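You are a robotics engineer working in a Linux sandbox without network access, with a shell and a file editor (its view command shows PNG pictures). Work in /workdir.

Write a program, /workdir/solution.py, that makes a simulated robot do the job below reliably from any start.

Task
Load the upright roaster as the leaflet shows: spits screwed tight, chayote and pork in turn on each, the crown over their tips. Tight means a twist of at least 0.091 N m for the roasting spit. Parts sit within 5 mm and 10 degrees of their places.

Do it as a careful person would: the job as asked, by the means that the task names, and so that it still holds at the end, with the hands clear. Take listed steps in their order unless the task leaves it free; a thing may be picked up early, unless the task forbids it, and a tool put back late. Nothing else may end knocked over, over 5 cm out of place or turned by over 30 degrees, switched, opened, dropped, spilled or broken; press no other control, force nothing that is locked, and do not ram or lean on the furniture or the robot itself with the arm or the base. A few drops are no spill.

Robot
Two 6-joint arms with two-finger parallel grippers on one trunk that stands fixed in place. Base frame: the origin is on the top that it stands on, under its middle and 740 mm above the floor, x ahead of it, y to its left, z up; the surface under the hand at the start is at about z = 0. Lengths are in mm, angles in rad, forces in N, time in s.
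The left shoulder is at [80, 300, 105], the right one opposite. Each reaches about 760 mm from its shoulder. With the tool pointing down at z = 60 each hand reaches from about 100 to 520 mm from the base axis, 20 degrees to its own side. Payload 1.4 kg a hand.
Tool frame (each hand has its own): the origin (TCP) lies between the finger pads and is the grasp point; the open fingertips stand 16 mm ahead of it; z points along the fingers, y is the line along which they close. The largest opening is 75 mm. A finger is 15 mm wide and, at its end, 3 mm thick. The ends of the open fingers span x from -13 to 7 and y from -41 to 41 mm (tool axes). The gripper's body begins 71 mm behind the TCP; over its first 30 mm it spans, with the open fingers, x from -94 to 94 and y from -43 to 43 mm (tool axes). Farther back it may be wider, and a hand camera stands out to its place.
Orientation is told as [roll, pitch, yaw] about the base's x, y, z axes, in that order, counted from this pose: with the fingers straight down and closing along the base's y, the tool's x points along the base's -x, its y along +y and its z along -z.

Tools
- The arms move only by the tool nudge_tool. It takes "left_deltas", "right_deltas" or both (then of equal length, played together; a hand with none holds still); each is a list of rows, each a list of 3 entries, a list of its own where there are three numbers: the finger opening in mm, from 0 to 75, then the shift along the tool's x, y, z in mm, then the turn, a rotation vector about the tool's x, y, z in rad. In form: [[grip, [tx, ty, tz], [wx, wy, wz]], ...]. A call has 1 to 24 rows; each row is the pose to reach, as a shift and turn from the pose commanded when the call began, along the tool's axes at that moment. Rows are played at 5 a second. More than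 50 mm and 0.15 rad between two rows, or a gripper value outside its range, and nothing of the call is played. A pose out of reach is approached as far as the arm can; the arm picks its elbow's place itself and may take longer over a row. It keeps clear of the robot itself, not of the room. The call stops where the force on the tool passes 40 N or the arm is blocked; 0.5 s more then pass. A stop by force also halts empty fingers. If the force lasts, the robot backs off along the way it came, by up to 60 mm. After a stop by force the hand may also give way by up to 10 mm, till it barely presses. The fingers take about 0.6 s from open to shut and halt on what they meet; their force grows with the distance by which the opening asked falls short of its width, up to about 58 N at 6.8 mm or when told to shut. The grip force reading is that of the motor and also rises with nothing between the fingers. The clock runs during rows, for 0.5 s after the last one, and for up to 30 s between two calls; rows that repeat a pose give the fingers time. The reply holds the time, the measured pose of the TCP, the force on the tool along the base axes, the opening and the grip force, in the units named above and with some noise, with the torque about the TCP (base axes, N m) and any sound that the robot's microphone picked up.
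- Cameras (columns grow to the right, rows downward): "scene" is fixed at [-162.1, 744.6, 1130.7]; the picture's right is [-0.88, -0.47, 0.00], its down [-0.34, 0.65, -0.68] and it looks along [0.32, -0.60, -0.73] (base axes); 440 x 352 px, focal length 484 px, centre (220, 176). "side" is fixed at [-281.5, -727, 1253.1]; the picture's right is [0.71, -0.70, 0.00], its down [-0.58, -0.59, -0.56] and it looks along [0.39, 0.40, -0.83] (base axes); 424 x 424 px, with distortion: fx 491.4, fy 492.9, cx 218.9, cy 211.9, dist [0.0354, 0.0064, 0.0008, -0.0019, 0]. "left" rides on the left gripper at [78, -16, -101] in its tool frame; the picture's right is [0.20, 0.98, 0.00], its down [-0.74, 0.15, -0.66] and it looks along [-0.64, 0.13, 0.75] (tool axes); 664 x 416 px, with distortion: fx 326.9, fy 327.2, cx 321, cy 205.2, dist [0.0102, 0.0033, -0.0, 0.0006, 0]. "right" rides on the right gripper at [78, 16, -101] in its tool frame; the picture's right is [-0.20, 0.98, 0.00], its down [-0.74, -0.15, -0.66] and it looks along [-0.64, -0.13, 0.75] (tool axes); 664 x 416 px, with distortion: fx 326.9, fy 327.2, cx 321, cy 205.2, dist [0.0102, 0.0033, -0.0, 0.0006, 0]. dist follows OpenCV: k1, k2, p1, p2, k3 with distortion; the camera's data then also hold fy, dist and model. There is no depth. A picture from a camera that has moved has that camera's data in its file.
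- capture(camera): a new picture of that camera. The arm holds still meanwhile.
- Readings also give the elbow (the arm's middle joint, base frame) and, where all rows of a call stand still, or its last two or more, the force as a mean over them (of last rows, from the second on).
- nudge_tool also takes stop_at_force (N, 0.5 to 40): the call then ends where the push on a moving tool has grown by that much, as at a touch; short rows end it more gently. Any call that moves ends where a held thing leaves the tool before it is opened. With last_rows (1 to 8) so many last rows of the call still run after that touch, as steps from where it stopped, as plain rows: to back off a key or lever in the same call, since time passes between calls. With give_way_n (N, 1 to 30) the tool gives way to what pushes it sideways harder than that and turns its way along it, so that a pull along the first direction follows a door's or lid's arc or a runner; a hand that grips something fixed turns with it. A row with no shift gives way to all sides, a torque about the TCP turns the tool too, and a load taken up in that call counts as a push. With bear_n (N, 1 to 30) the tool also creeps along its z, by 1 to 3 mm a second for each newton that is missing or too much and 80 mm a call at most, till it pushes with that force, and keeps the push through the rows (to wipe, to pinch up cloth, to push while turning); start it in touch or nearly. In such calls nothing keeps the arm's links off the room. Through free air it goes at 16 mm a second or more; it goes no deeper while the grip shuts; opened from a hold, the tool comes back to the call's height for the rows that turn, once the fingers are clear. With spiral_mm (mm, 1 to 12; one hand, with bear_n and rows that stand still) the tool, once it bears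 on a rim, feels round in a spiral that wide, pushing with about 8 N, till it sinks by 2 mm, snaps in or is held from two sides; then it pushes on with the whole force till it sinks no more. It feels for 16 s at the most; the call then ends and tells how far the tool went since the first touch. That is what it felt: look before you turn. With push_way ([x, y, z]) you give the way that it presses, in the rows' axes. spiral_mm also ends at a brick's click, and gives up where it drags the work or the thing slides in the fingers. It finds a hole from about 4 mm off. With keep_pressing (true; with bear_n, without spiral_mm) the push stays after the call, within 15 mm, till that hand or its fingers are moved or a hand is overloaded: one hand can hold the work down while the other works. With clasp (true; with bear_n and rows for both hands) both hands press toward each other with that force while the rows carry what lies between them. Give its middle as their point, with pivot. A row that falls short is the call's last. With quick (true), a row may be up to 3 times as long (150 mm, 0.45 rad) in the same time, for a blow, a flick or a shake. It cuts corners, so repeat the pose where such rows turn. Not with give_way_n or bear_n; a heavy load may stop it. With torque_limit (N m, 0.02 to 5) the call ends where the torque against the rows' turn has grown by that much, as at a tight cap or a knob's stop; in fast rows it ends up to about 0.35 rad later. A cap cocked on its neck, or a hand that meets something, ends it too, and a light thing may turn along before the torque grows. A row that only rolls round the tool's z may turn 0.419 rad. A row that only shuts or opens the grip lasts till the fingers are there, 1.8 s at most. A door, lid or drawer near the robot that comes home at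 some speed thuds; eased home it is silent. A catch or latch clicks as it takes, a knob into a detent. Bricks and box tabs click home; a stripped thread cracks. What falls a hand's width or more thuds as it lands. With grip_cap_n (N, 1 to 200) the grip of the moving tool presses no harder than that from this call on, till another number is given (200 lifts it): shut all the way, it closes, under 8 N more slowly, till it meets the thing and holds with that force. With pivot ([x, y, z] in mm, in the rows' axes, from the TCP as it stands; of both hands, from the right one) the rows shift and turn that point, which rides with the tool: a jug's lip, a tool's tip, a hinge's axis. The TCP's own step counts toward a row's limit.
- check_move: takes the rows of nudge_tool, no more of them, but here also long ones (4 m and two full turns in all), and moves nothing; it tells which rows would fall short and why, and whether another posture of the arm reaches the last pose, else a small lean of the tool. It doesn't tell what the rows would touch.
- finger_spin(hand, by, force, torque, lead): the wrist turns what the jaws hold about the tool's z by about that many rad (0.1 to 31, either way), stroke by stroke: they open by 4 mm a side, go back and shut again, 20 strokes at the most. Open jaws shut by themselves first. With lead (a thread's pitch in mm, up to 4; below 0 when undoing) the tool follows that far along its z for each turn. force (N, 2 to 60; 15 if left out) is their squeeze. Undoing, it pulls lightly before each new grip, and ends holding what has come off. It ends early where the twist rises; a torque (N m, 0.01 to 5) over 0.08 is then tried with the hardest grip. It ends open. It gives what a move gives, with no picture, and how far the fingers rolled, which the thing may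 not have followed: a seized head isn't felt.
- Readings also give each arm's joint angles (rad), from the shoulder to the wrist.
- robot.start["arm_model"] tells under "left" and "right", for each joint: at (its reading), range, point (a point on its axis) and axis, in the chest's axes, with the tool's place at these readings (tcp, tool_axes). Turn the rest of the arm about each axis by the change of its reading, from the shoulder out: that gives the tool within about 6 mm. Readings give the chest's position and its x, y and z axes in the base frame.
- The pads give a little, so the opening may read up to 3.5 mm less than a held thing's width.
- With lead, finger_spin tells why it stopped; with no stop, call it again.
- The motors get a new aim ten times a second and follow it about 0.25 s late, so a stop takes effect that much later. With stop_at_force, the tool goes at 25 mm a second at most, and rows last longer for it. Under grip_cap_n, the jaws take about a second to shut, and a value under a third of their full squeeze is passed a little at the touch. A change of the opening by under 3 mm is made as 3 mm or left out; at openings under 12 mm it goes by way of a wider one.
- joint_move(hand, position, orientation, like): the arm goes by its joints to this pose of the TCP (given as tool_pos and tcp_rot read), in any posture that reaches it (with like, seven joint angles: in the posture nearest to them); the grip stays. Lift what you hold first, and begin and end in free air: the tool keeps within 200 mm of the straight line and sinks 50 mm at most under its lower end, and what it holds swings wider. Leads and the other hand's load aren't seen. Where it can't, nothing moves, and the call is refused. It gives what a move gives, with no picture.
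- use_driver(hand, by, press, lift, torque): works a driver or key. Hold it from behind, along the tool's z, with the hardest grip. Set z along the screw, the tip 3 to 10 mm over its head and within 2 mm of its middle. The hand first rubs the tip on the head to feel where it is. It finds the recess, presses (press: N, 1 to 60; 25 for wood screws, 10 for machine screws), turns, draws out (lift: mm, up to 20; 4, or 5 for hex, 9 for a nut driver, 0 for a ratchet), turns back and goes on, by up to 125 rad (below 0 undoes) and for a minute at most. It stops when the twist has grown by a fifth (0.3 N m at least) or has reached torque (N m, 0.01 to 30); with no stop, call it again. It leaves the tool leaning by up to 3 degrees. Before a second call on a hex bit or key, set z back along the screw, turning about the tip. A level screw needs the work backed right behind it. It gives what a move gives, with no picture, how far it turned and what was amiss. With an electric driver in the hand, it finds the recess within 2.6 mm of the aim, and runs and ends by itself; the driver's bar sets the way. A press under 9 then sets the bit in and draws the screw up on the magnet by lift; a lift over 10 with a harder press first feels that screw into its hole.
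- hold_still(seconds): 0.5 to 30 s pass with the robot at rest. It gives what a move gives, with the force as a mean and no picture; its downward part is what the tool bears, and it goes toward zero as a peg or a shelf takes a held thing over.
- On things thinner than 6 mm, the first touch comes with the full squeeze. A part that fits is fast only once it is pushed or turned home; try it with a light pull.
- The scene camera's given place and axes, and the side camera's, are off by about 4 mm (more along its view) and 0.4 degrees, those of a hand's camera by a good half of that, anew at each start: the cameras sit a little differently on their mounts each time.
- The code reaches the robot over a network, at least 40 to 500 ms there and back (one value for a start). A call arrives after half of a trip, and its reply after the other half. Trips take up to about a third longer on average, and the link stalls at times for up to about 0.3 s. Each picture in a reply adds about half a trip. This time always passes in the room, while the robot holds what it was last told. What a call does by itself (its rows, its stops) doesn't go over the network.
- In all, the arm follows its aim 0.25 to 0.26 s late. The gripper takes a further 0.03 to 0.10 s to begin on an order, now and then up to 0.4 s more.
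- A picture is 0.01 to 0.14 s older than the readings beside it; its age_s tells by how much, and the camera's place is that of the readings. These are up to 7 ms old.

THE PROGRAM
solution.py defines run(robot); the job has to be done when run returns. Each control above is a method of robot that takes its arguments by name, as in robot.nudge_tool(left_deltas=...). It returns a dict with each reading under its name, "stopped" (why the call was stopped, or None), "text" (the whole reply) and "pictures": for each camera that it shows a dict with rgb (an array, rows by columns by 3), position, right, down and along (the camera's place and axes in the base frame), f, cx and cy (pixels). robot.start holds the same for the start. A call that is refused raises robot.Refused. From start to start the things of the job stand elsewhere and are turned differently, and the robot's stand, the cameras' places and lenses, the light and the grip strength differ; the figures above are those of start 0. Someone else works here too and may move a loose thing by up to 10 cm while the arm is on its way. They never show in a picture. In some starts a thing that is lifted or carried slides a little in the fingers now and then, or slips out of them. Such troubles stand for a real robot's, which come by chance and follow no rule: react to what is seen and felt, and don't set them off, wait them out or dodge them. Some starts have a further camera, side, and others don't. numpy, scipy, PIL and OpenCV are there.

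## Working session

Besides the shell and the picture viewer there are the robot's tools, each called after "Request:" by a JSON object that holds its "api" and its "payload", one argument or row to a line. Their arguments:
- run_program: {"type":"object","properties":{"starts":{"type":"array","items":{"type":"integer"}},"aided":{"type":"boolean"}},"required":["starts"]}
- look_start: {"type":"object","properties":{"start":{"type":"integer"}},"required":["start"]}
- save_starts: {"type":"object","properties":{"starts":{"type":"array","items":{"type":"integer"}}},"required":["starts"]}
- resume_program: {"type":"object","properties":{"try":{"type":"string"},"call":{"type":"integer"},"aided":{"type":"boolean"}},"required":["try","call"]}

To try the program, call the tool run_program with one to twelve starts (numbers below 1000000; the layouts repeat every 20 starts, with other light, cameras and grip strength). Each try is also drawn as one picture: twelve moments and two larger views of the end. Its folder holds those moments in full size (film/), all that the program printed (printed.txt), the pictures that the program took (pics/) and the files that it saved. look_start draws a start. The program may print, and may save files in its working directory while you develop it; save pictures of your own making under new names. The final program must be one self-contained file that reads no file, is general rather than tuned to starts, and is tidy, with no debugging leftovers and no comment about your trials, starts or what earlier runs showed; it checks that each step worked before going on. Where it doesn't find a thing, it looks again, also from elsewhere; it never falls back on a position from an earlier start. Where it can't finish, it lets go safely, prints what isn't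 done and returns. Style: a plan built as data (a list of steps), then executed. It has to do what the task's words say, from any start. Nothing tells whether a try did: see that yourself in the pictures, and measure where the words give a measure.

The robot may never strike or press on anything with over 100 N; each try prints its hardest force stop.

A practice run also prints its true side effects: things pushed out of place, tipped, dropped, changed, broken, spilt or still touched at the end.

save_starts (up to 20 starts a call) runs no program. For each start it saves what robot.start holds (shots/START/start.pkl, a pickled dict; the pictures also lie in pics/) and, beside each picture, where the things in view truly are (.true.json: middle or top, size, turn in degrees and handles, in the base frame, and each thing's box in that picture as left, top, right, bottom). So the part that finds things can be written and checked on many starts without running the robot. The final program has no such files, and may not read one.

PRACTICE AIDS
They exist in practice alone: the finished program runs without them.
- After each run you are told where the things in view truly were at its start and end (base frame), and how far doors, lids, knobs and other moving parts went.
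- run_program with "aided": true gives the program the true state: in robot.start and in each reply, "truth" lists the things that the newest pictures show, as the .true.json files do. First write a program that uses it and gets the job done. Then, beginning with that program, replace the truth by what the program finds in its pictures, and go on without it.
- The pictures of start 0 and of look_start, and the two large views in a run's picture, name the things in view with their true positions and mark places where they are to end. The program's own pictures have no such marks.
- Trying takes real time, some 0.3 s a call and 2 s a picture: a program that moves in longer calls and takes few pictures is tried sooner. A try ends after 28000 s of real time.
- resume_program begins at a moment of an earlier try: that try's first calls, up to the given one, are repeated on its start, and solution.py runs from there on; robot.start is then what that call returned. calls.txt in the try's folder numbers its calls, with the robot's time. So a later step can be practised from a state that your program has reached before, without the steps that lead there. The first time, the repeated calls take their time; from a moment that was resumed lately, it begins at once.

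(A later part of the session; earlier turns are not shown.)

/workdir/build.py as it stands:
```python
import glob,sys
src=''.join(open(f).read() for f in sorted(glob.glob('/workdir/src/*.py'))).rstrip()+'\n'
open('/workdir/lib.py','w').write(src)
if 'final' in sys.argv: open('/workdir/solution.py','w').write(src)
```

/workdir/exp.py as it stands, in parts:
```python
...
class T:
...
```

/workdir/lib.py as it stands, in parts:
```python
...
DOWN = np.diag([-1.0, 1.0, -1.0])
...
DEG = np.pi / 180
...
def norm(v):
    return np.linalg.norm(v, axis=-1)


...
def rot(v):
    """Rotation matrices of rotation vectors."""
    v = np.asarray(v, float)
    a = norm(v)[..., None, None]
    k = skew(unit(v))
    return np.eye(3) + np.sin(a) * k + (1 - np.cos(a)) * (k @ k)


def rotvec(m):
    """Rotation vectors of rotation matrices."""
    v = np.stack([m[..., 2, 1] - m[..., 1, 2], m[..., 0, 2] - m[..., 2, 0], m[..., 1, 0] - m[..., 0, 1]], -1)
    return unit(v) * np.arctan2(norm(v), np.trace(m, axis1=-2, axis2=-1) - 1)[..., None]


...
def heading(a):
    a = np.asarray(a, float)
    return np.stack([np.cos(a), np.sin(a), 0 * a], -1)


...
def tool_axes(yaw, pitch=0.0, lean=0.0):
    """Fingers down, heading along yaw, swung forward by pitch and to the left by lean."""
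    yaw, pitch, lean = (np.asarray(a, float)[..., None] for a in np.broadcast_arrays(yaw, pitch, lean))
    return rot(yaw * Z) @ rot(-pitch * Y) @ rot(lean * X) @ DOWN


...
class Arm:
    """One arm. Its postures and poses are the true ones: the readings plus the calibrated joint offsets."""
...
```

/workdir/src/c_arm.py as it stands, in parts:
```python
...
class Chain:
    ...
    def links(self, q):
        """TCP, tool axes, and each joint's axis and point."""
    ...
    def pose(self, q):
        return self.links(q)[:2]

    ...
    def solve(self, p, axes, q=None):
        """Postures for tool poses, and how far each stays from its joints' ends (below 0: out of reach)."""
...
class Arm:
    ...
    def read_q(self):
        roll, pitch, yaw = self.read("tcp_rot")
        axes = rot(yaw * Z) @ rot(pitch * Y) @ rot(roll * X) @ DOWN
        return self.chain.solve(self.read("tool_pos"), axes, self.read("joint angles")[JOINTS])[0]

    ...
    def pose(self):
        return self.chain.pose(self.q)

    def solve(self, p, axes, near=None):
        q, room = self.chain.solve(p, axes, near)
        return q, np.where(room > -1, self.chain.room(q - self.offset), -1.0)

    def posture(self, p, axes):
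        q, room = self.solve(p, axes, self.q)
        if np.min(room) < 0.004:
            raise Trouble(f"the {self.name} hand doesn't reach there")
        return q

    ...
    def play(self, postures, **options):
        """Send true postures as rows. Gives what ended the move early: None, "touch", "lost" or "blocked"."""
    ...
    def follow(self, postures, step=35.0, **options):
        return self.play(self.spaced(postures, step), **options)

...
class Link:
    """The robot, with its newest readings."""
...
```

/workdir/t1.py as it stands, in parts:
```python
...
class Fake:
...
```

View /workdir/v/a.png

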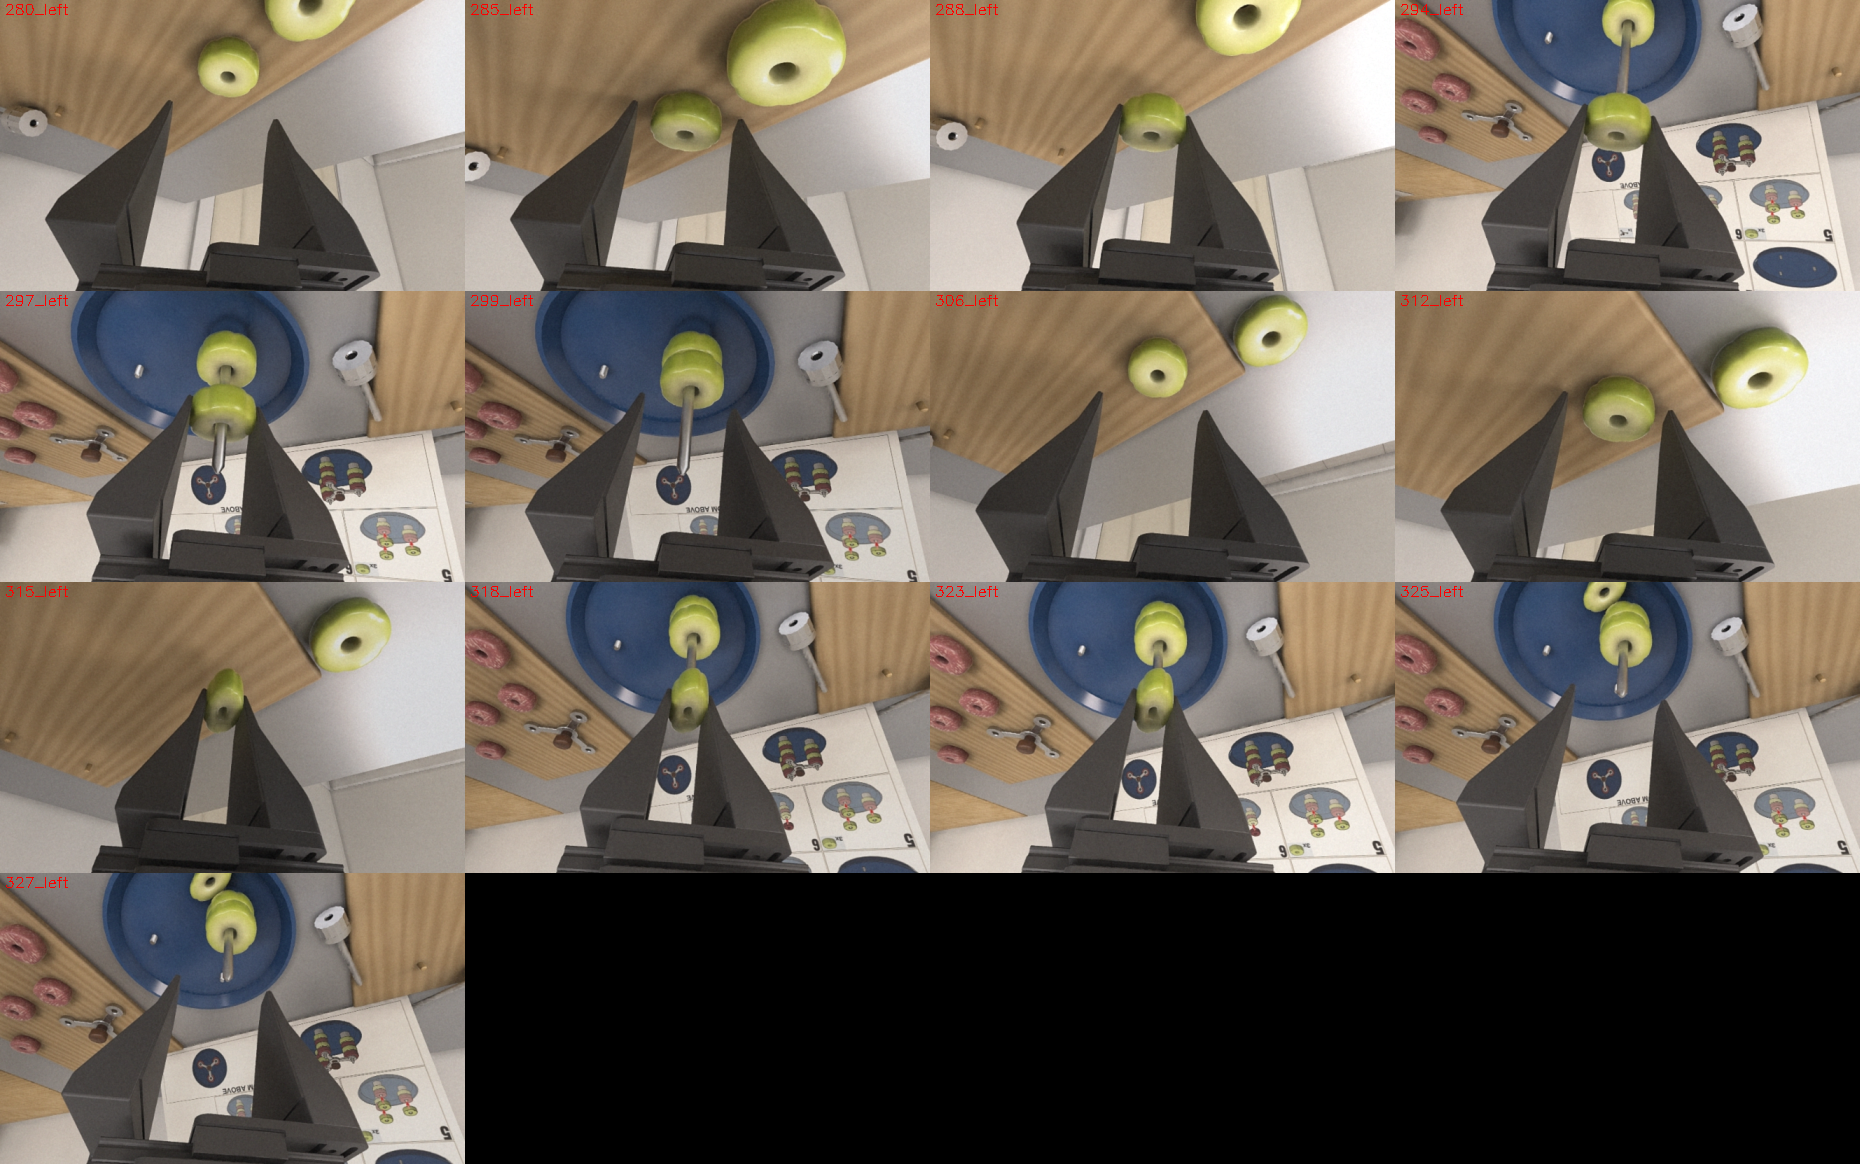

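```bash
cd /workdir
cat > t8.py <<'E'
from t1 import *
run=sys.argv[1]; h='left'
L=pickle.load(open(f'runs/{run}/log.pkl','rb')); st=pickle.load(open('runs/008_start4/log.pkl','rb'))[0][2]
link=Link(Fake(st)); A=Arm(link,h); cmd=None if run!='008_start4' else A.chain.pose(A.read_q()); prev=A.read_q()
for n,k,o in L[1:int(sys.argv[2])]:
    if 'left_tool_pos' not in o: continue
    link.reading.update(o); q=A.read_q()
    if n=='joint_move' and k['hand']==h:
        r=k['orientation']; cmd=(np.array(k['position']),rot(r[2]*Z)@rot(r[1]*Y)@rot(r[0]*X)@DOWN)
    if n=='nudge_tool' and h+'_deltas' in k and cmd is not None:
        g,t,w=k[h+'_deltas'][-1]; cmd=(cmd[0]+cmd[1]@t,cmd[1]@rot(np.array(w)))
        qc=A.chain.solve(*cmd,q)[0]
        print('%2d'%len(k[h+'_deltas']),'dq',np.round((q-prev)/DEG,1),'q-cmd',(q-qc)/DEG,'p-cmd',np.round(A.chain.pose(q)[0]-cmd[0],1),'STOP' if o['stopped'] else '')
        if o['stopped']: break
    prev=q
E
python3 t8.py 008_start4 30; echo; python3 t8.py 018_start4 45
```

```text
 6 dq [ 36.8 -31.2  28.3 -11.4   4.1   6.3] q-cmd [-0.69  0.4  -1.01  1.79 -0.98 -1.12] p-cmd [-2.3  3.2  2.4] 
 8 dq [ 0.4 -0.4  0.8 -1.6  0.8  0.5] q-cmd [-0.25 -0.01 -0.24  0.21 -0.19 -0.58] p-cmd [0.5 0.9 1.1] 
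 8 dq [ 0.5 -0.2  0.7 -0.4  0.3  1.1] q-cmd [-0.02 -0.17  0.24  0.05 -0.09 -0.08] p-cmd [-1.1  0.7 -0.5] 
 8 dq [ 0.1  0.1 -0.5  0.1  0.2 -0.3] q-cmd [ 0.31 -0.21  0.17 -0.01  0.2   0.1 ] p-cmd [-1.2 -0.3  0.1] 
12 dq [ 35.5 -23.6  30.3 -18.   34.2 -37.5] q-cmd [-0.03  0.08 -0.33  1.27 -1.39  1.21] p-cmd [-3.7  0.8 -3. ] 
 8 dq [ 0.1 -0.3  0.4 -1.   1.3 -0.9] q-cmd [ 0.09 -0.18  0.04  0.26 -0.11  0.27] p-cmd [-0.9  0.6 -0.3] 
 8 dq [ 0.6  0.4 -0.2  0.1  0.5  0.2] q-cmd [ 0.29  0.1  -0.18  0.45  0.02  0.49] p-cmd [-1.2 -0.1  0. ] 
 8 dq [-0.4 -0.3  0.3 -0.4 -0.1 -0.6] q-cmd [ 0.12  0.05 -0.09  0.21  0.03  0.09] p-cmd [-0.4  0.   0.1] 
 9 dq [-39.6   5.6  -5.3  -2.5 -45.9 -51.3] q-cmd [ 0.19 -0.29  0.07  0.71  1.22  1.16] p-cmd [-1.9  4.4 -0.6] 
 8 dq [-0.2  0.4 -0.2 -0.3 -1.5 -1.2] q-cmd [-0.04  0.13 -0.15  0.42 -0.24 -0.08] p-cmd [-1.   0.1 -0.6] 
 7 dq [-38.4  16.4 -18.9  22.3 -30.5 -28.3] q-cmd [ 0.64 -0.34  0.68 -1.94  1.73  1.83] p-cmd [ 3.   2.1 -2.8] 
 8 dq [-0.4  0.3 -0.4  1.5 -1.7 -1.4] q-cmd [ 0.27 -0.03  0.25 -0.45  0.07  0.44] p-cmd [ 0.3 -1.1 -1. ] 
 8 dq [-0.5 -0.1 -0.2  0.9 -0.  -0.7] q-cmd [ 0.03 -0.04  0.09 -0.12  0.06  0.1 ] p-cmd [-0.   0.1 -0.3] 
 8 dq [-0.   0.2  0.   0.  -0.1 -0. ] q-cmd [-0.25  0.14 -0.05  0.24 -0.07 -0.26] p-cmd [-0.3  1.  -0.5] 
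 6 dq [ 31.3  29.  -36.1   9.5  25.5  35.2] q-cmd [-0.03 -0.97  1.09 -0.96 -1.37 -1.79] p-cmd [-0.8 -3.6  1.3] 
 8 dq [ 0.1  0.6 -0.7  0.9  1.4  1.7] q-cmd [ 0.09 -0.38  0.42 -0.09  0.03 -0.1 ] p-cmd [-1.4  0.2  0.5] 
 8 dq [-0.4  0.6 -0.7  0.2 -0.2 -0.1] q-cmd [-0.06 -0.09  0.04 -0.   -0.02 -0.16] p-cmd [0.1 0.4 0.4] 
 8 dq [-0.  -0.3  0.6  0.2 -0.1  0. ] q-cmd [-0.2  -0.07  0.22  0.3  -0.12 -0.22] p-cmd [-1.3  1.8 -0.6] 
21 dq [-18.5 -46.6  61.9 -33.  -24.  118. ] q-cmd [ 0.1   0.29 -0.34  0.88  1.05 -1.65] p-cmd [-1.1  2.6 -2.8] 
 8 dq [-0.3 -0.2  0.3 -0.7 -1.   1.2] q-cmd [-0.16  0.14 -0.06  0.15  0.05 -0.43] p-cmd [ 0.1  0.8 -0.6] 
 8 dq [-0.1  0.  -0.3  0.6 -0.2  0.2] q-cmd [ 0.03  0.25 -0.18 -0.09  0.04 -0.02] p-cmd [ 1.  -0.2  0.1] 
 8 dq [-0.1 -0.5  0.4  0.4 -0.  -0.4] q-cmd [ 0.16 -0.11  0.08  0.05  0.01  0.01] p-cmd [-0.9 -0.4 -0.1] 

 7 dq [ -0.3   0.2 -10.6  10.    0.1  -0.1] q-cmd [-0.28 -0.84  1.05 -1.01  0.1  -0.11] p-cmd [ 1.1  1.6 -0. ] 
 2 dq [ 0.   0.   0.   0.1 -0.   0. ] q-cmd [-0.26 -0.82  1.07 -0.93  0.08 -0.09] p-cmd [ 0.7  1.7 -0.1] 
10 dq [-18.4 -27.1  47.9 -19.8   0.4  -5.5] q-cmd [-0.06 -0.29 -0.66  2.29  0.11  0.17] p-cmd [-5.7  2.3  5.1] 
 8 dq [-0.   0.3  0.6 -2.  -0.1 -0.2] q-cmd [-0.09 -0.02 -0.01  0.28 -0.   -0.03] p-cmd [-1.   0.7  0.3] 
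 8 dq [ 0.2  0.  -0.1 -0.2 -0.1 -0.2] q-cmd [-0.01 -0.04 -0.14  0.4  -0.12 -0.23] p-cmd [-0.9  0.2  0.9] 
 8 dq [-0.5  0.   0.2 -0.3  0.2 -0. ] q-cmd [-0.44 -0.05 -0.07  0.18 -0.01 -0.44] p-cmd [0.2 1.9 0.5] 
 7 dq [  1.1   3.    7.9 -10.9  -0.    1.1] q-cmd [ 0.14 -0.3   0.02  0.44 -0.01 -0.22] p-cmd [-1.6  0.2  1.2] 
 8 dq [-0.6 -0.   0.   0.3 -0.3 -0.7] q-cmd [-0.38 -0.3   0.31  0.19 -0.24 -0.2 ] p-cmd [-1.9  1.5  0.1] 
 8 dq [ 0.3  0.2 -0.4 -0.2  0.4 -0.1] q-cmd [-0.04 -0.26  0.21  0.04 -0.07 -0.03] p-cmd [-1.1  0.3  0.2] 
 8 dq [-0.7  0.4 -0.1  0.  -0.3 -0.5] q-cmd [-0.41  0.14  0.06 -0.08 -0.18 -0.35] p-cmd [ 0.1  1.2 -0.7] 
 6 dq [ 0.1  0.1 -0.1  0.  -0.   0.1] q-cmd [-0.32  0.22 -0.06 -0.03 -0.18 -0.26] p-cmd [ 0.4  0.7 -0.5] 
 5 dq [ 0.5 -2.8 -4.9  7.6 -0.   0.5] q-cmd [-0.23  0.2   0.07 -0.36 -0.19 -0.51] p-cmd [ 1.1  0.3 -1.2] 
 9 dq [ 19.5  24.8 -49.9  24.9  -0.1  -0.1] q-cmd [-0.19 -0.64  1.07 -0.52 -0.45 -0.18] p-cmd [-1.7  1.2 -0.8] 
 8 dq [ 0.3  0.4 -0.5  0.   0.4  0.1] q-cmd [ 0.07 -0.28  0.58 -0.51 -0.05 -0.04] p-cmd [-0.4 -0.3 -1. ] 
 8 dq [-0.5  0.4 -0.9  0.8 -0.3 -0.3] q-cmd [-0.02 -0.03 -0.03 -0.06 -0.17 -0.08] p-cmd [ 0.1 -0.5  0.2] 
 8 dq [ 0.3 -0.3  1.  -0.4  0.3  0.2] q-cmd [ 0.17 -0.05  0.31 -0.02  0.06  0.04] p-cmd [-1.3 -0.  -0.8] 
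 8 dq [-0.4  0.4 -1.1 -0.1 -0.2 -0.1] q-cmd [ 0.01 -0.08 -0.23 -0.01  0.06  0.11] p-cmd [ 0.6 -0.4  1.3] 
 8 dq [ 0.1  0.   0.7 -0.1  0.  -0.2] q-cmd [-0.07 -0.11 -0.03 -0.04  0.05 -0.04] p-cmd [0.5 0.3 0.7] 
 8 dq [ 0.2  0.2 -0.4  0.2 -0.1  0.2] q-cmd [ 0.04  0.04 -0.24  0.16 -0.06  0.01] p-cmd [-0.1 -0.5  0.8] 
22 dq [ -0.3  -0.7  14.8 -14.1   0.   -0.1] q-cmd [-0.05 -0.16 -0.16  0.39 -0.06  0.18] p-cmd [-0.7  0.5  1.8] 
 2 dq [ 0.1 -0.   0.1 -0.1 -0.   0.1] q-cmd [ 0.02 -0.17 -0.06  0.3  -0.06  0.25] p-cmd [-1.   0.2  1.4] 
 9 dq [ -0.2   0.6 -15.1  14.3   0.1  -0.1] q-cmd [-0.13 -0.17 -0.07 -0.31  0.05 -0.05] p-cmd [ 1.7 -0.1  0.9] 
 2 dq [-0.   0.  -0.1  0.  -0.1 -0. ] q-cmd [-0.15 -0.17 -0.18 -0.27 -0.06 -0.06] p-cmd [ 1.7 -0.4  1.3] 
15 dq [-65.9 -30.3  52.1 -40.3   0.7   0.4] q-cmd [-0.05 -0.51  0.21  1.79  0.5   0.28] p-cmd [-8.1 -2.7  0. ] 
 8 dq [ 0.1  0.4  0.  -1.7 -0.4 -0.3] q-cmd [ 0.03 -0.13  0.24  0.07  0.12  0.03] p-cmd [-1.4 -0.5 -0.6] 
 8 dq [ 0.   0.3 -0.6  0.1 -0.2 -0.1] q-cmd [ 0.    0.07 -0.06  0.13  0.08 -0.1 ] p-cmd [-0.4  0.1 -0.1] 
 8 dq [-0.1 -0.5  0.5 -0.2 -0.1 -0. ] q-cmd [-0.15 -0.19  0.19 -0.   -0.07 -0.22] p-cmd [-1.1  0.2 -0.1] 
 7 dq [  0.    3.5   7.7 -10.3   0.   -0. ] q-cmd [-0.08  0.1  -0.24  1.36 -0.01 -0.37] p-cmd [-4.2 -1.6 -0.2] 
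 8 dq [ 0.2 -0.  -0.1 -1.1 -0.   0.2] q-cmd [ 0.05  0.1  -0.06 -0.26 -0.12 -0.04] p-cmd [1.5 0.1 0.1] 
 8 dq [-0.2 -0.2  0.1  0.7  0.1 -0.1] q-cmd [-0.08 -0.03 -0.02  0.06 -0.23 -0.04] p-cmd [-0.  -0.3  0.1] 
 8 dq [ 0.1 -0.   0.1 -0.2  0.2 -0.3] q-cmd [-0.13 -0.19  0.14  0.21 -0.16 -0.35] p-cmd [-1.5 -0.3  0. ] 
 6 dq [-0.1  0.1 -0.2  0.1  0.1  0.1] q-cmd [-0.26 -0.05 -0.09  0.3  -0.07 -0.26] p-cmd [-1.2  0.8  0.4] 
```

```bash
cd /workdir && cat > solution.py <<'E'
import sys; sys.path.insert(0,'/workdir')
from exp import *
def creep(L,goal,lag,n=6,rows=1):
    pg,ag=L.chain.pose(goal); out=[]
    L.follow([goal,goal,goal])
    for k in range(n):
        q=L.q; p,a,ax,pt=L.chain.links(q); out.append(norm(p-pg))
        e=goal-q
        e[3:]=np.where(np.abs(e[3:])>0.25*DEG,e[3:],0)
        J=np.cross(ax,p-pt).T
        e[:3]=np.linalg.solve(J[:,:3],pg-p-J[:,3:]@e[3:])
        e[:3]=np.where(np.abs(e[:3])>0.025*DEG,e[:3],0)
        lead=L.aim+L.offset-q; s=np.sign(e)
        L.play([q+e+np.where(s==0,lead,s*np.maximum(s*lead,lag))]*rows)
    p,a=L.pose(); out.append(norm(p-pg)); print(np.round(out,1),'%.2f'%(norm(rotvec(a.T@ag))/DEG),(L.aim+L.offset-L.q)/DEG)
@guarded
def run(robot):
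    link=Link(robot); L,R=Arm(link,'left'),Arm(link,'right')
    rng=np.random.default_rng(1)
    for lag,rows in ((np.array([.05,.1,.1,.25,.3,.3]),1),(np.array([.05,.1,.1,.25,.3,.3]),2),(np.zeros(6),2)):
        print(lag,rows)
        for i in range(5):
            a=rng.uniform(-.7,.2); p=L.chain.base*[1,1,0]+rng.uniform(230,400)*heading(a)+rng.uniform(70,110)*Z
            creep(L,L.posture(p,tool_axes(a+rng.uniform(-.8,.8),10*DEG)),lag*DEG,rows=rows)
E

```

```text
(no output)
```

Request:
{"api": "run_program", "payload": {
  "starts": [4,11]
}}

```text
start 4: the program ran to its end; ended at 131 s after 105 calls; force stops 0; side effects: none; picture: runs/019_start4/film.png
truly, at the start (base frame, mm): roaster foot middle [344.0, 55.0, 11.0], turned -90.0 degrees; chayote round middle [244.0, 430.0, 19.0], turned -90.0 degrees; pork round middle [262.0, -122.0, 19.0], turned -23.0 degrees; chayote round middle [307.0, 433.0, 19.0], turned 28.0 degrees; pork round middle [324.0, -160.0, 19.0], turned -90.0 degrees; chayote round middle [167.0, 191.0, 9.0], turned -58.0 degrees; pork round middle [189.0, -156.0, 15.0], turned -58.0 degrees; chayote round middle [148.0, 299.0, 9.0], turned -25.0 degrees; pork round middle [324.0, -240.0, 19.0], turned -90.0 degrees; chayote round middle [176.0, 460.0, 9.0], turned -155.0 degrees; pork round middle [184.0, -256.0, 14.0], turned -8.0 degrees; chayote round middle [256.0, 235.0, 19.0], turned -130.0 degrees; pork round middle [390.0, -333.0, 19.0], turned -123.0 degrees; roaster crown middle [422.0, -167.0, 25.0], turned -96.0 degrees; roasting spit middle [533.0, 296.0, 17.0], turned -1.0 degrees; roasting spit middle [400.0, 367.0, 20.0], turned 2.0 degrees
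truly, at the end (base frame, mm): roaster foot middle [344.0, 55.0, 11.0], turned -90.0 degrees; chayote round middle [244.0, 430.0, 19.0], turned -90.0 degrees; pork round middle [262.0, -122.0, 19.0], turned -23.0 degrees; chayote round middle [307.0, 433.0, 19.0], turned 28.0 degrees; pork round middle [324.0, -160.0, 19.0], turned -90.0 degrees; chayote round middle [167.0, 191.0, 9.0], turned -58.0 degrees; pork round middle [189.0, -156.0, 15.0], turned -58.0 degrees; chayote round middle [148.0, 299.0, 9.0], turned -25.0 degrees; pork round middle [324.0, -240.0, 19.0], turned -90.0 degrees; chayote round middle [176.0, 460.0, 9.0], turned -155.0 degrees; pork round middle [184.0, -256.0, 14.0], turned -8.0 degrees; chayote round middle [256.0, 235.0, 19.0], turned -130.0 degrees; pork round middle [390.0, -333.0, 19.0], turned -123.0 degrees; roaster crown middle [422.0, -167.0, 25.0], turned -96.0 degrees; roasting spit middle [533.0, 296.0, 17.0], turned -1.0 degrees; roasting spit middle [400.0, 367.0, 20.0], turned 2.0 degrees
[0.05 0.1  0.1  0.25 0.3  0.3 ] 1
[4.  0.4 1.4 3.  1.5 2.6 1.6] 0.24 [-0.04  0.08 -0.04 -0.02 -0.36 -0.45]
[2.3 0.8 1.5 0.7 0.4 2.7 0.6] 0.28 [ 0.06  0.04 -0.45  0.12 -0.29  0.48]
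[1.3 1.6 1.5 1.  1.4 0.2 0.9] 0.24 [ 0.1   0.05 -0.06 -0.17  0.46 -0.41]
[2.5 0.9 1.  1.6 0.8 1.3 0.2] 0.36 [-0.15 -0.34  0.08 -0.14 -0.5  -0.37]
[2.5 1.5 0.9 1.3 1.1 2.  1.5] 0.32 [-0.04  0.08 -0.23 -0.06  0.37 -0.33]
[0.05 0.1  0.1  0.25 0.3  0.3 ] 2
[1.6 1.4 1.1 1.1 0.7 1.6 0.8] 0.17 [ 0.    0.3  -0.19 -0.   -0.33  0.48]
[2.1 0.6 0.5 0.5 0.6 0.6 0.7] 0.25 [-0.06  0.11 -0.32  0.4  -0.52 -0.41]
[1.3 1.4 3.1 0.3 0.7 1.9 0.7] 0.20 [-0.12  0.05 -0.34  0.42 -0.18 -0.22]
[1.6 1.2 0.9 0.6 2.3 0.8 1.3] 0.23 [ 0.06  0.22 -0.73  0.12  0.57 -0.38]
[3.2 1.2 1.4 2.1 1.4 1.3 0.4] 0.12 [ 0.28 -0.2  -0.22  0.14 -0.39  0.42]
[0. 0. 0. 0. 0. 0.] 2
[1.3 2.2 2.4 3.2 1.  0.9 1.7] 0.38 [-0.02  0.13 -0.32  0.47  0.34 -0.13]
[2.7 0.8 0.7 0.7 0.7 3.7 1.8] 0.47 [-0.07  0.05 -0.1   0.44 -0.13  0.36]
[2.9 1.1 2.  3.6 0.9 1.5 1.4] 0.36 [ 0.07 -0.25 -0.32 -0.29  0.3  -0.21]
[3.4 1.1 1.2 1.4 2.  2.8 1.4] 0.30 [ 0.08 -0.07 -0.14 -0.06 -0.28  0.47]
[2.  1.1 1.9 1.  1.6 1.3 1.2] 0.15 [ 0.09  0.14 -0.68  0.06 -0.13 -0.38]

start 11: the program ran to its end; ended at 141 s after 105 calls; force stops 0; side effects: none; picture: runs/019_start11/film.png
truly, at the start (base frame, mm): roaster foot middle [344.0, -45.0, 11.0], turned -90.0 degrees; chayote round middle [165.0, 272.0, 9.0], turned 57.0 degrees; pork round middle [244.0, -203.0, 19.0], turned 176.0 degrees; chayote round middle [254.0, 337.0, 19.0], turned 175.0 degrees; pork round middle [327.0, -278.0, 19.0], turned -78.0 degrees; chayote round middle [233.0, 266.0, 19.0], turned -6.0 degrees; pork round middle [164.0, -231.0, 9.0], turned -33.0 degrees; chayote round middle [320.0, 262.0, 19.0], turned 12.0 degrees; pork round middle [346.0, -350.0, 19.0], turned 120.0 degrees; chayote round middle [178.0, 139.0, 9.0], turned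 -35.0 degrees; pork round middle [161.0, -323.0, 9.0], turned 45.0 degrees; chayote round middle [252.0, 136.0, 19.0], turned 104.0 degrees; pork round middle [421.0, -446.0, 19.0], turned -48.0 degrees; roaster crown middle [443.0, -285.0, 25.0], turned 92.0 degrees; roasting spit middle [514.0, 330.0, 14.0], turned 160.0 degrees; roasting spit middle [396.0, 273.0, 20.0], turned -165.0 degrees
truly, at the end (base frame, mm): roaster foot middle [344.0, -45.0, 11.0], turned -90.0 degrees; chayote round middle [165.0, 272.0, 9.0], turned 57.0 degrees; pork round middle [244.0, -203.0, 19.0], turned 176.0 degrees; chayote round middle [254.0, 337.0, 19.0], turned 175.0 degrees; pork round middle [327.0, -278.0, 19.0], turned -78.0 degrees; chayote round middle [233.0, 266.0, 19.0], turned -6.0 degrees; pork round middle [164.0, -231.0, 9.0], turned -33.0 degrees; chayote round middle [320.0, 262.0, 19.0], turned 12.0 degrees; pork round middle [346.0, -350.0, 19.0], turned 120.0 degrees; chayote round middle [178.0, 139.0, 9.0], turned -35.0 degrees; pork round middle [161.0, -323.0, 9.0], turned 45.0 degrees; chayote round middle [252.0, 136.0, 19.0], turned 104.0 degrees; pork round middle [421.0, -446.0, 19.0], turned -48.0 degrees; roaster crown middle [443.0, -285.0, 25.0], turned 92.0 degrees; roasting spit middle [514.0, 330.0, 14.0], turned 160.0 degrees; roasting spit middle [396.0, 273.0, 20.0], turned -165.0 degrees
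[0.05 0.1  0.1  0.25 0.3  0.3 ] 1
[3.  1.2 1.5 1.4 1.6 1.2 0.9] 0.26 [-0.02 -0.37  0.23 -0.21  0.3  -0.4 ]
[2.9 0.9 1.5 0.6 0.7 0.7 0.6] 0.25 [-0.08  0.15 -0.28 -0.14 -0.29  0.43]
[2.  0.7 0.7 1.  0.6 0.7 0.6] 0.15 [-0.15  0.25 -0.17  0.14  0.27  0.48]
[2.3 1.7 0.9 1.7 1.8 1.4 2.1] 0.53 [ 0.05 -0.18  0.32 -0.13 -0.26 -0.43]
[2.  0.6 2.1 1.  1.3 0.2 1.2] 0.36 [ 0.   -0.05 -0.09  0.45 -0.46 -0.57]
[0.05 0.1  0.1  0.25 0.3  0.3 ] 2
[1.8 1.1 0.7 0.9 0.9 0.6 1.2] 0.25 [ 0.01 -0.1   0.01  0.02  0.18  0.36]
[2.2 0.9 0.4 1.1 1.  1.  1.2] 0.32 [-0.05  0.09  0.22  0.02 -0.34  0.42]
[3.6 4.5 3.3 1.1 1.8 1.4 2.5] 0.66 [ 0.18 -0.34  0.54 -0.65 -0.18  0.47]
[2.5 1.  3.5 0.9 0.7 0.7 0.9] 0.25 [-0.    0.27 -0.12  0.32  0.27  0.33]
[3.  0.7 0.9 0.8 1.  1.3 0.3] 0.24 [ 0.04  0.18 -0.33 -0.12 -0.13  0.74]
[0. 0. 0. 0. 0. 0.] 2
[1.  1.1 0.2 0.7 0.7 0.6 0.7] 0.25 [ 0.03  0.28 -0.12  0.05  0.22  0.51]
[1.6 0.5 1.5 1.1 0.9 0.4 0.8] 0.14 [ 0.2  -0.13  0.03  0.52  0.51 -0.14]
[2.3 1.5 0.5 0.4 0.8 2.2 0.7] 0.36 [ 0.25 -0.14  0.03  0.04  0.35  0.39]
[1.8 0.5 1.  1.6 1.2 1.8 1.5] 0.33 [ 0.07  0.08  0.44  0.02 -0.28  0.09]
[1.4 0.9 0.6 0.6 1.  1.6 1.3] 0.46 [ 0.06  0.21 -0.51  0.18 -0.28  0.4 ]
```

```bash
cd /workdir; ls; wc -l src/*.py exp.py build.py t1.py; ls runs | tail -30
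```

```text
__pycache__
build.py
cal.py
cal2.py
cal3.py
dev.py
exp.py
fing.py
last.sh
lib.py
mont.py
pics
runs
shots
solution.py
src
start0
t1.py
t2.py
t3.py
t4.py
t5.py
t6.py
t7.py
t8.py
up.py
v
   99 src/a_base.py
  128 src/b_view.py
  238 src/c_arm.py
  154 src/d_foot.py
   94 src/e_room.py
   26 src/f_cal.py
   59 exp.py
    4 build.py
   32 t1.py
  834 total
002_start0
003_start11
003_start4
003_start5
004_start0
005_start0
006_start0
007_start4
008_start4
009_start4
010_start4
011_start4
012_start4
013_start4
014_start4
015_start4
016_start4
017_start4
018_start4
019_start11
019_start4
```

```bash
cd /workdir; cat src/a_base.py src/b_view.py
```

```text
"""Load the upright roaster: three spits, four layers of rounds, the crown."""
import cv2
import numpy as np
from scipy import ndimage
from scipy.spatial import ConvexHull

# ---------------------------------------------------------------- the parts (mm)
FOOT_R, RIM_Z, FLOOR_Z = 98.0, 22.0, 5.0
STUD_CIRCLE, STUD_H = 52.0, 11.0
NUT_R, NUT_H, ROD_R, SPIT_L = 14.0, 22.0, 3.0, 112.0
ROUND_R, ROUND_H, HOLE_R = 20.0, 17.0, 5.0
BOARD_Z = 10.0

# ---------------------------------------------------------------- the robot
HANDS = ("left", "right")
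JOINTS = [0, 1, 3, 4, 5, 6]
TIP_Z = 16.0
DOWN = np.diag([-1.0, 1.0, -1.0])
X, Y, Z = np.eye(3)
DEG = np.pi / 180


class Trouble(Exception):
    """A step did not work this time."""


# ---------------------------------------------------------------- geometry
def norm(v):
    return np.linalg.norm(v, axis=-1)


def unit(v):
    v = np.asarray(v, float)
    return v / np.maximum(norm(v), 1e-12)[..., None]


def skew(v):
    m = np.zeros(v.shape + (3,))
    m[..., 2, 1], m[..., 0, 2], m[..., 1, 0] = v[..., 0], v[..., 1], v[..., 2]
    return m - np.swapaxes(m, -1, -2)


def rot(v):
    """Rotation matrices of rotation vectors."""
    v = np.asarray(v, float)
    a = norm(v)[..., None, None]
    k = skew(unit(v))
    return np.eye(3) + np.sin(a) * k + (1 - np.cos(a)) * (k @ k)


def rotvec(m):
    """Rotation vectors of rotation matrices."""
    v = np.stack([m[..., 2, 1] - m[..., 1, 2], m[..., 0, 2] - m[..., 2, 0], m[..., 1, 0] - m[..., 0, 1]], -1)
    return unit(v) * np.arctan2(norm(v), np.trace(m, axis1=-2, axis2=-1) - 1)[..., None]


def turn_onto(a, b):
    """The least rotation that takes direction a to direction b."""
    c = np.cross(unit(a), unit(b))
    return rot(unit(c) * np.arctan2(norm(c), np.dot(unit(a), unit(b))))


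def orthonormal(m):
    u, _, vt = np.linalg.svd(m)
    return u @ vt


def wrap(a, period=2 * np.pi):
    return (a + period / 2) % period - period / 2


def heading(a):
    a = np.asarray(a, float)
    return np.stack([np.cos(a), np.sin(a), 0 * a], -1)


def bearing(v):
    return np.arctan2(v[..., 1], v[..., 0])


def at_height(p, z):
    return np.array([p[0], p[1], z], float)


def apart(a, b):
    """Distance seen from above."""
    return norm(np.asarray(a)[..., :2] - np.asarray(b)[..., :2])


def circle(centre, radius, axis=Z, n=48):
    return centre + radius * heading(np.arange(n) * 2 * np.pi / n) @ turn_onto(Z, axis).T


def tool_axes(yaw, pitch=0.0, lean=0.0):
    """Fingers down, heading along yaw, swung forward by pitch and to the left by lean."""
    yaw, pitch, lean = (np.asarray(a, float)[..., None] for a in np.broadcast_arrays(yaw, pitch, lean))
    return rot(yaw * Z) @ rot(-pitch * Y) @ rot(lean * X) @ DOWN


# ---------------------------------------------------------------- pictures
class View:
    """A picture with its lens and its camera's place; colours are balanced on the grey table."""

    def __init__(self, picture, gain=None):
        self.raw = picture["rgb"].astype(np.float32)
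        self.pos = np.array(picture["position"], float)
        self.axes = orthonormal(np.array([picture[k] for k in ("right", "down", "along")], float).T)
        self.focal = np.array([picture["f"], picture.get("fy") or picture["f"]], float)
        self.centre = np.array([picture["cx"], picture["cy"]], float)
        dist = picture.get("dist")
        self.dist = np.zeros(5) if dist is None else np.array(dist, float)
        self.free = np.ones(self.raw.shape[:2], np.uint8)
        self.balance(neutral_gain(self.raw[::4, ::4].reshape(-1, 3)) if gain is None else gain)

    def balance(self, gain):
        self.gain = gain
        self.rgb = self.raw * np.float32(gain)
        self.grey = self.rgb.mean(2)
        r, g, b = np.moveaxis(np.log(cv2.GaussianBlur(self.rgb, (0, 0), 0.8) + 8), 2, 0)
        self.red, self.blue = r - g, b - g

    def distort(self, n):
        k1, k2, p1, p2, k3 = self.dist
        x, y = n[..., 0], n[..., 1]
        r = np.minimum(x * x + y * y, 3.0)
        g = 1 + r * (k1 + r * (k2 + r * k3))
        return np.stack([x * g + 2 * p1 * x * y + p2 * (r + 2 * x * x),
                         y * g + 2 * p2 * x * y + p1 * (r + 2 * y * y)], -1)

    def pixel(self, local):
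        """Pixels of points given in the camera's own axes."""
        n = np.clip(local[..., :2] / np.maximum(local[..., 2:], 1e-3), -9, 9)
        return self.distort(n) * self.focal + self.centre

    def project(self, points):
        return self.pixel((np.asarray(points, float) - self.pos) @ self.axes)

    def ray(self, uv):
        d = n = (np.asarray(uv, float) - self.centre) / self.focal
        for _ in range(4):
            n = n + d - self.distort(n)
        return unit(np.concatenate([n, np.ones(n.shape[:-1] + (1,))], -1)) @ self.axes.T

    def on_plane(self, uv, z):
        d = self.ray(uv)
        return self.pos + d * ((z - self.pos[2]) / np.minimum(d[..., 2:], -1e-3))

    def scale(self, point):
        """Pixels to the millimetre at a point."""
        return self.focal[0] / max((np.asarray(point) - self.pos) @ self.axes[:, 2], 1.0)

    def sample(self, image, uv):
        uv = np.asarray(uv, np.float32)
        flat = uv.reshape(1, -1, 2) if uv.ndim != 3 else uv
        if flat.size == 0:
            return np.zeros(uv.shape[:-1] + image.shape[2:], image.dtype)
        out = cv2.remap(image, flat, None, cv2.INTER_LINEAR, borderMode=cv2.BORDER_REPLICATE)
        return out.reshape(uv.shape[:-1] + image.shape[2:])

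    def shows(self, uv, margin=2):
        """Which pixels lie in the picture and clear of the fingers."""
        size = np.array(self.grey.shape[::-1])
        return np.all((uv >= margin) & (uv <= size - 1 - margin), -1) & (self.sample(self.free, uv) > 0)

    def edges(self, image, uv, normals, reach, least):
        """The strongest fall of an image along each normal: its pixel, and whether there is one."""
        s = np.arange(-reach - 2, reach + 2.01, 0.5)
        side = normals[:, ::-1] * [1, -1]
        line = uv[:, None] + normals[:, None] * s[:, None]
        profile = sum(self.sample(image, line + k * side[:, None]) for k in (-1, 0, 1)) / 3
        fall = -2 * ndimage.gaussian_filter1d(profile, 1.5, axis=1, order=1)
        k = 4 + np.argmax(fall[:, 4:-4] * (1 - 0.4 * (s[4:-4] / reach) ** 2), 1)
        a, b, c = (fall[np.arange(len(k)), k + i] for i in (-1, 0, 1))
        shift = np.clip(0.5 * (a - c) / np.minimum(a - 2 * b + c, -1e-9), -1, 1)
        found = uv + normals * (s[k] + 0.5 * shift)[:, None]
        return found, (b > least) & (b >= np.maximum(a, c)) & self.shows(found) & self.shows(uv)


def neutral_gain(colours):
    """Gains that turn the commonest faint tint into grey."""
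    colours = colours[(colours.max(1) < 245) & (colours.min(1) > 30)]
    tint = np.log(colours / colours.mean(1, keepdims=True))
    warmth = tint[:, 0] - tint[:, 2]
    levels = np.arange(-0.25, 0.4, 0.02)
    near = np.abs(warmth - levels[:, None]) < 0.06
    return np.exp(-np.median(tint[near[np.argmax(near.sum(1))]], 0)) if near.any() else np.ones(3)


def outward(uv):
    """Unit normals of a closed convex outline."""
    t = np.roll(uv, -1, 0) - np.roll(uv, 1, 0)
    n = unit(t[:, ::-1] * [1, -1])
    return n if np.sum(n * (uv - uv.mean(0))) > 0 else -n


def blobs(mask, least):
    """The connected patches of a mask, largest first."""
    count, labels, stats, _ = cv2.connectedComponentsWithStats(mask.astype(np.uint8))
    order = 1 + np.argsort(-stats[1:count, cv2.CC_STAT_AREA])
    return [labels == i for i in order if stats[i, cv2.CC_STAT_AREA] >= least]


def opened(mask, size=3):
    return cv2.morphologyEx(mask.astype(np.uint8), cv2.MORPH_OPEN, np.ones((size, size), np.uint8)) > 0


def centroid(mask):
    return np.argwhere(mask).mean(0)[::-1]


def outline(mask):
    contours, _ = cv2.findContours(mask.astype(np.uint8), cv2.RETR_EXTERNAL, cv2.CHAIN_APPROX_NONE)
    return max(contours, key=len)[:, 0].astype(float)


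def robust_fit(residuals, x, steps, prior, mean=None, soft=0.7, rounds=6):
    """Gauss-Newton with Cauchy weights and a Gaussian prior; gives the fit, its residuals and information."""
    x, prior = np.array(x, float), 1 / np.asarray(prior, float) ** 2
    mean = np.zeros(len(x)) if mean is None else mean
    for _ in range(rounds):
        r = residuals(x)
        jac = np.stack([(residuals(x + d) - r) / s for d, s in zip(np.diag(steps), steps)], -1)
        weighted = jac.T / (1 + (r / soft) ** 2)
        x -= np.linalg.solve(weighted @ jac + np.diag(prior), weighted @ r + prior * (x - mean))
    return x, residuals(x), weighted @ jac
```

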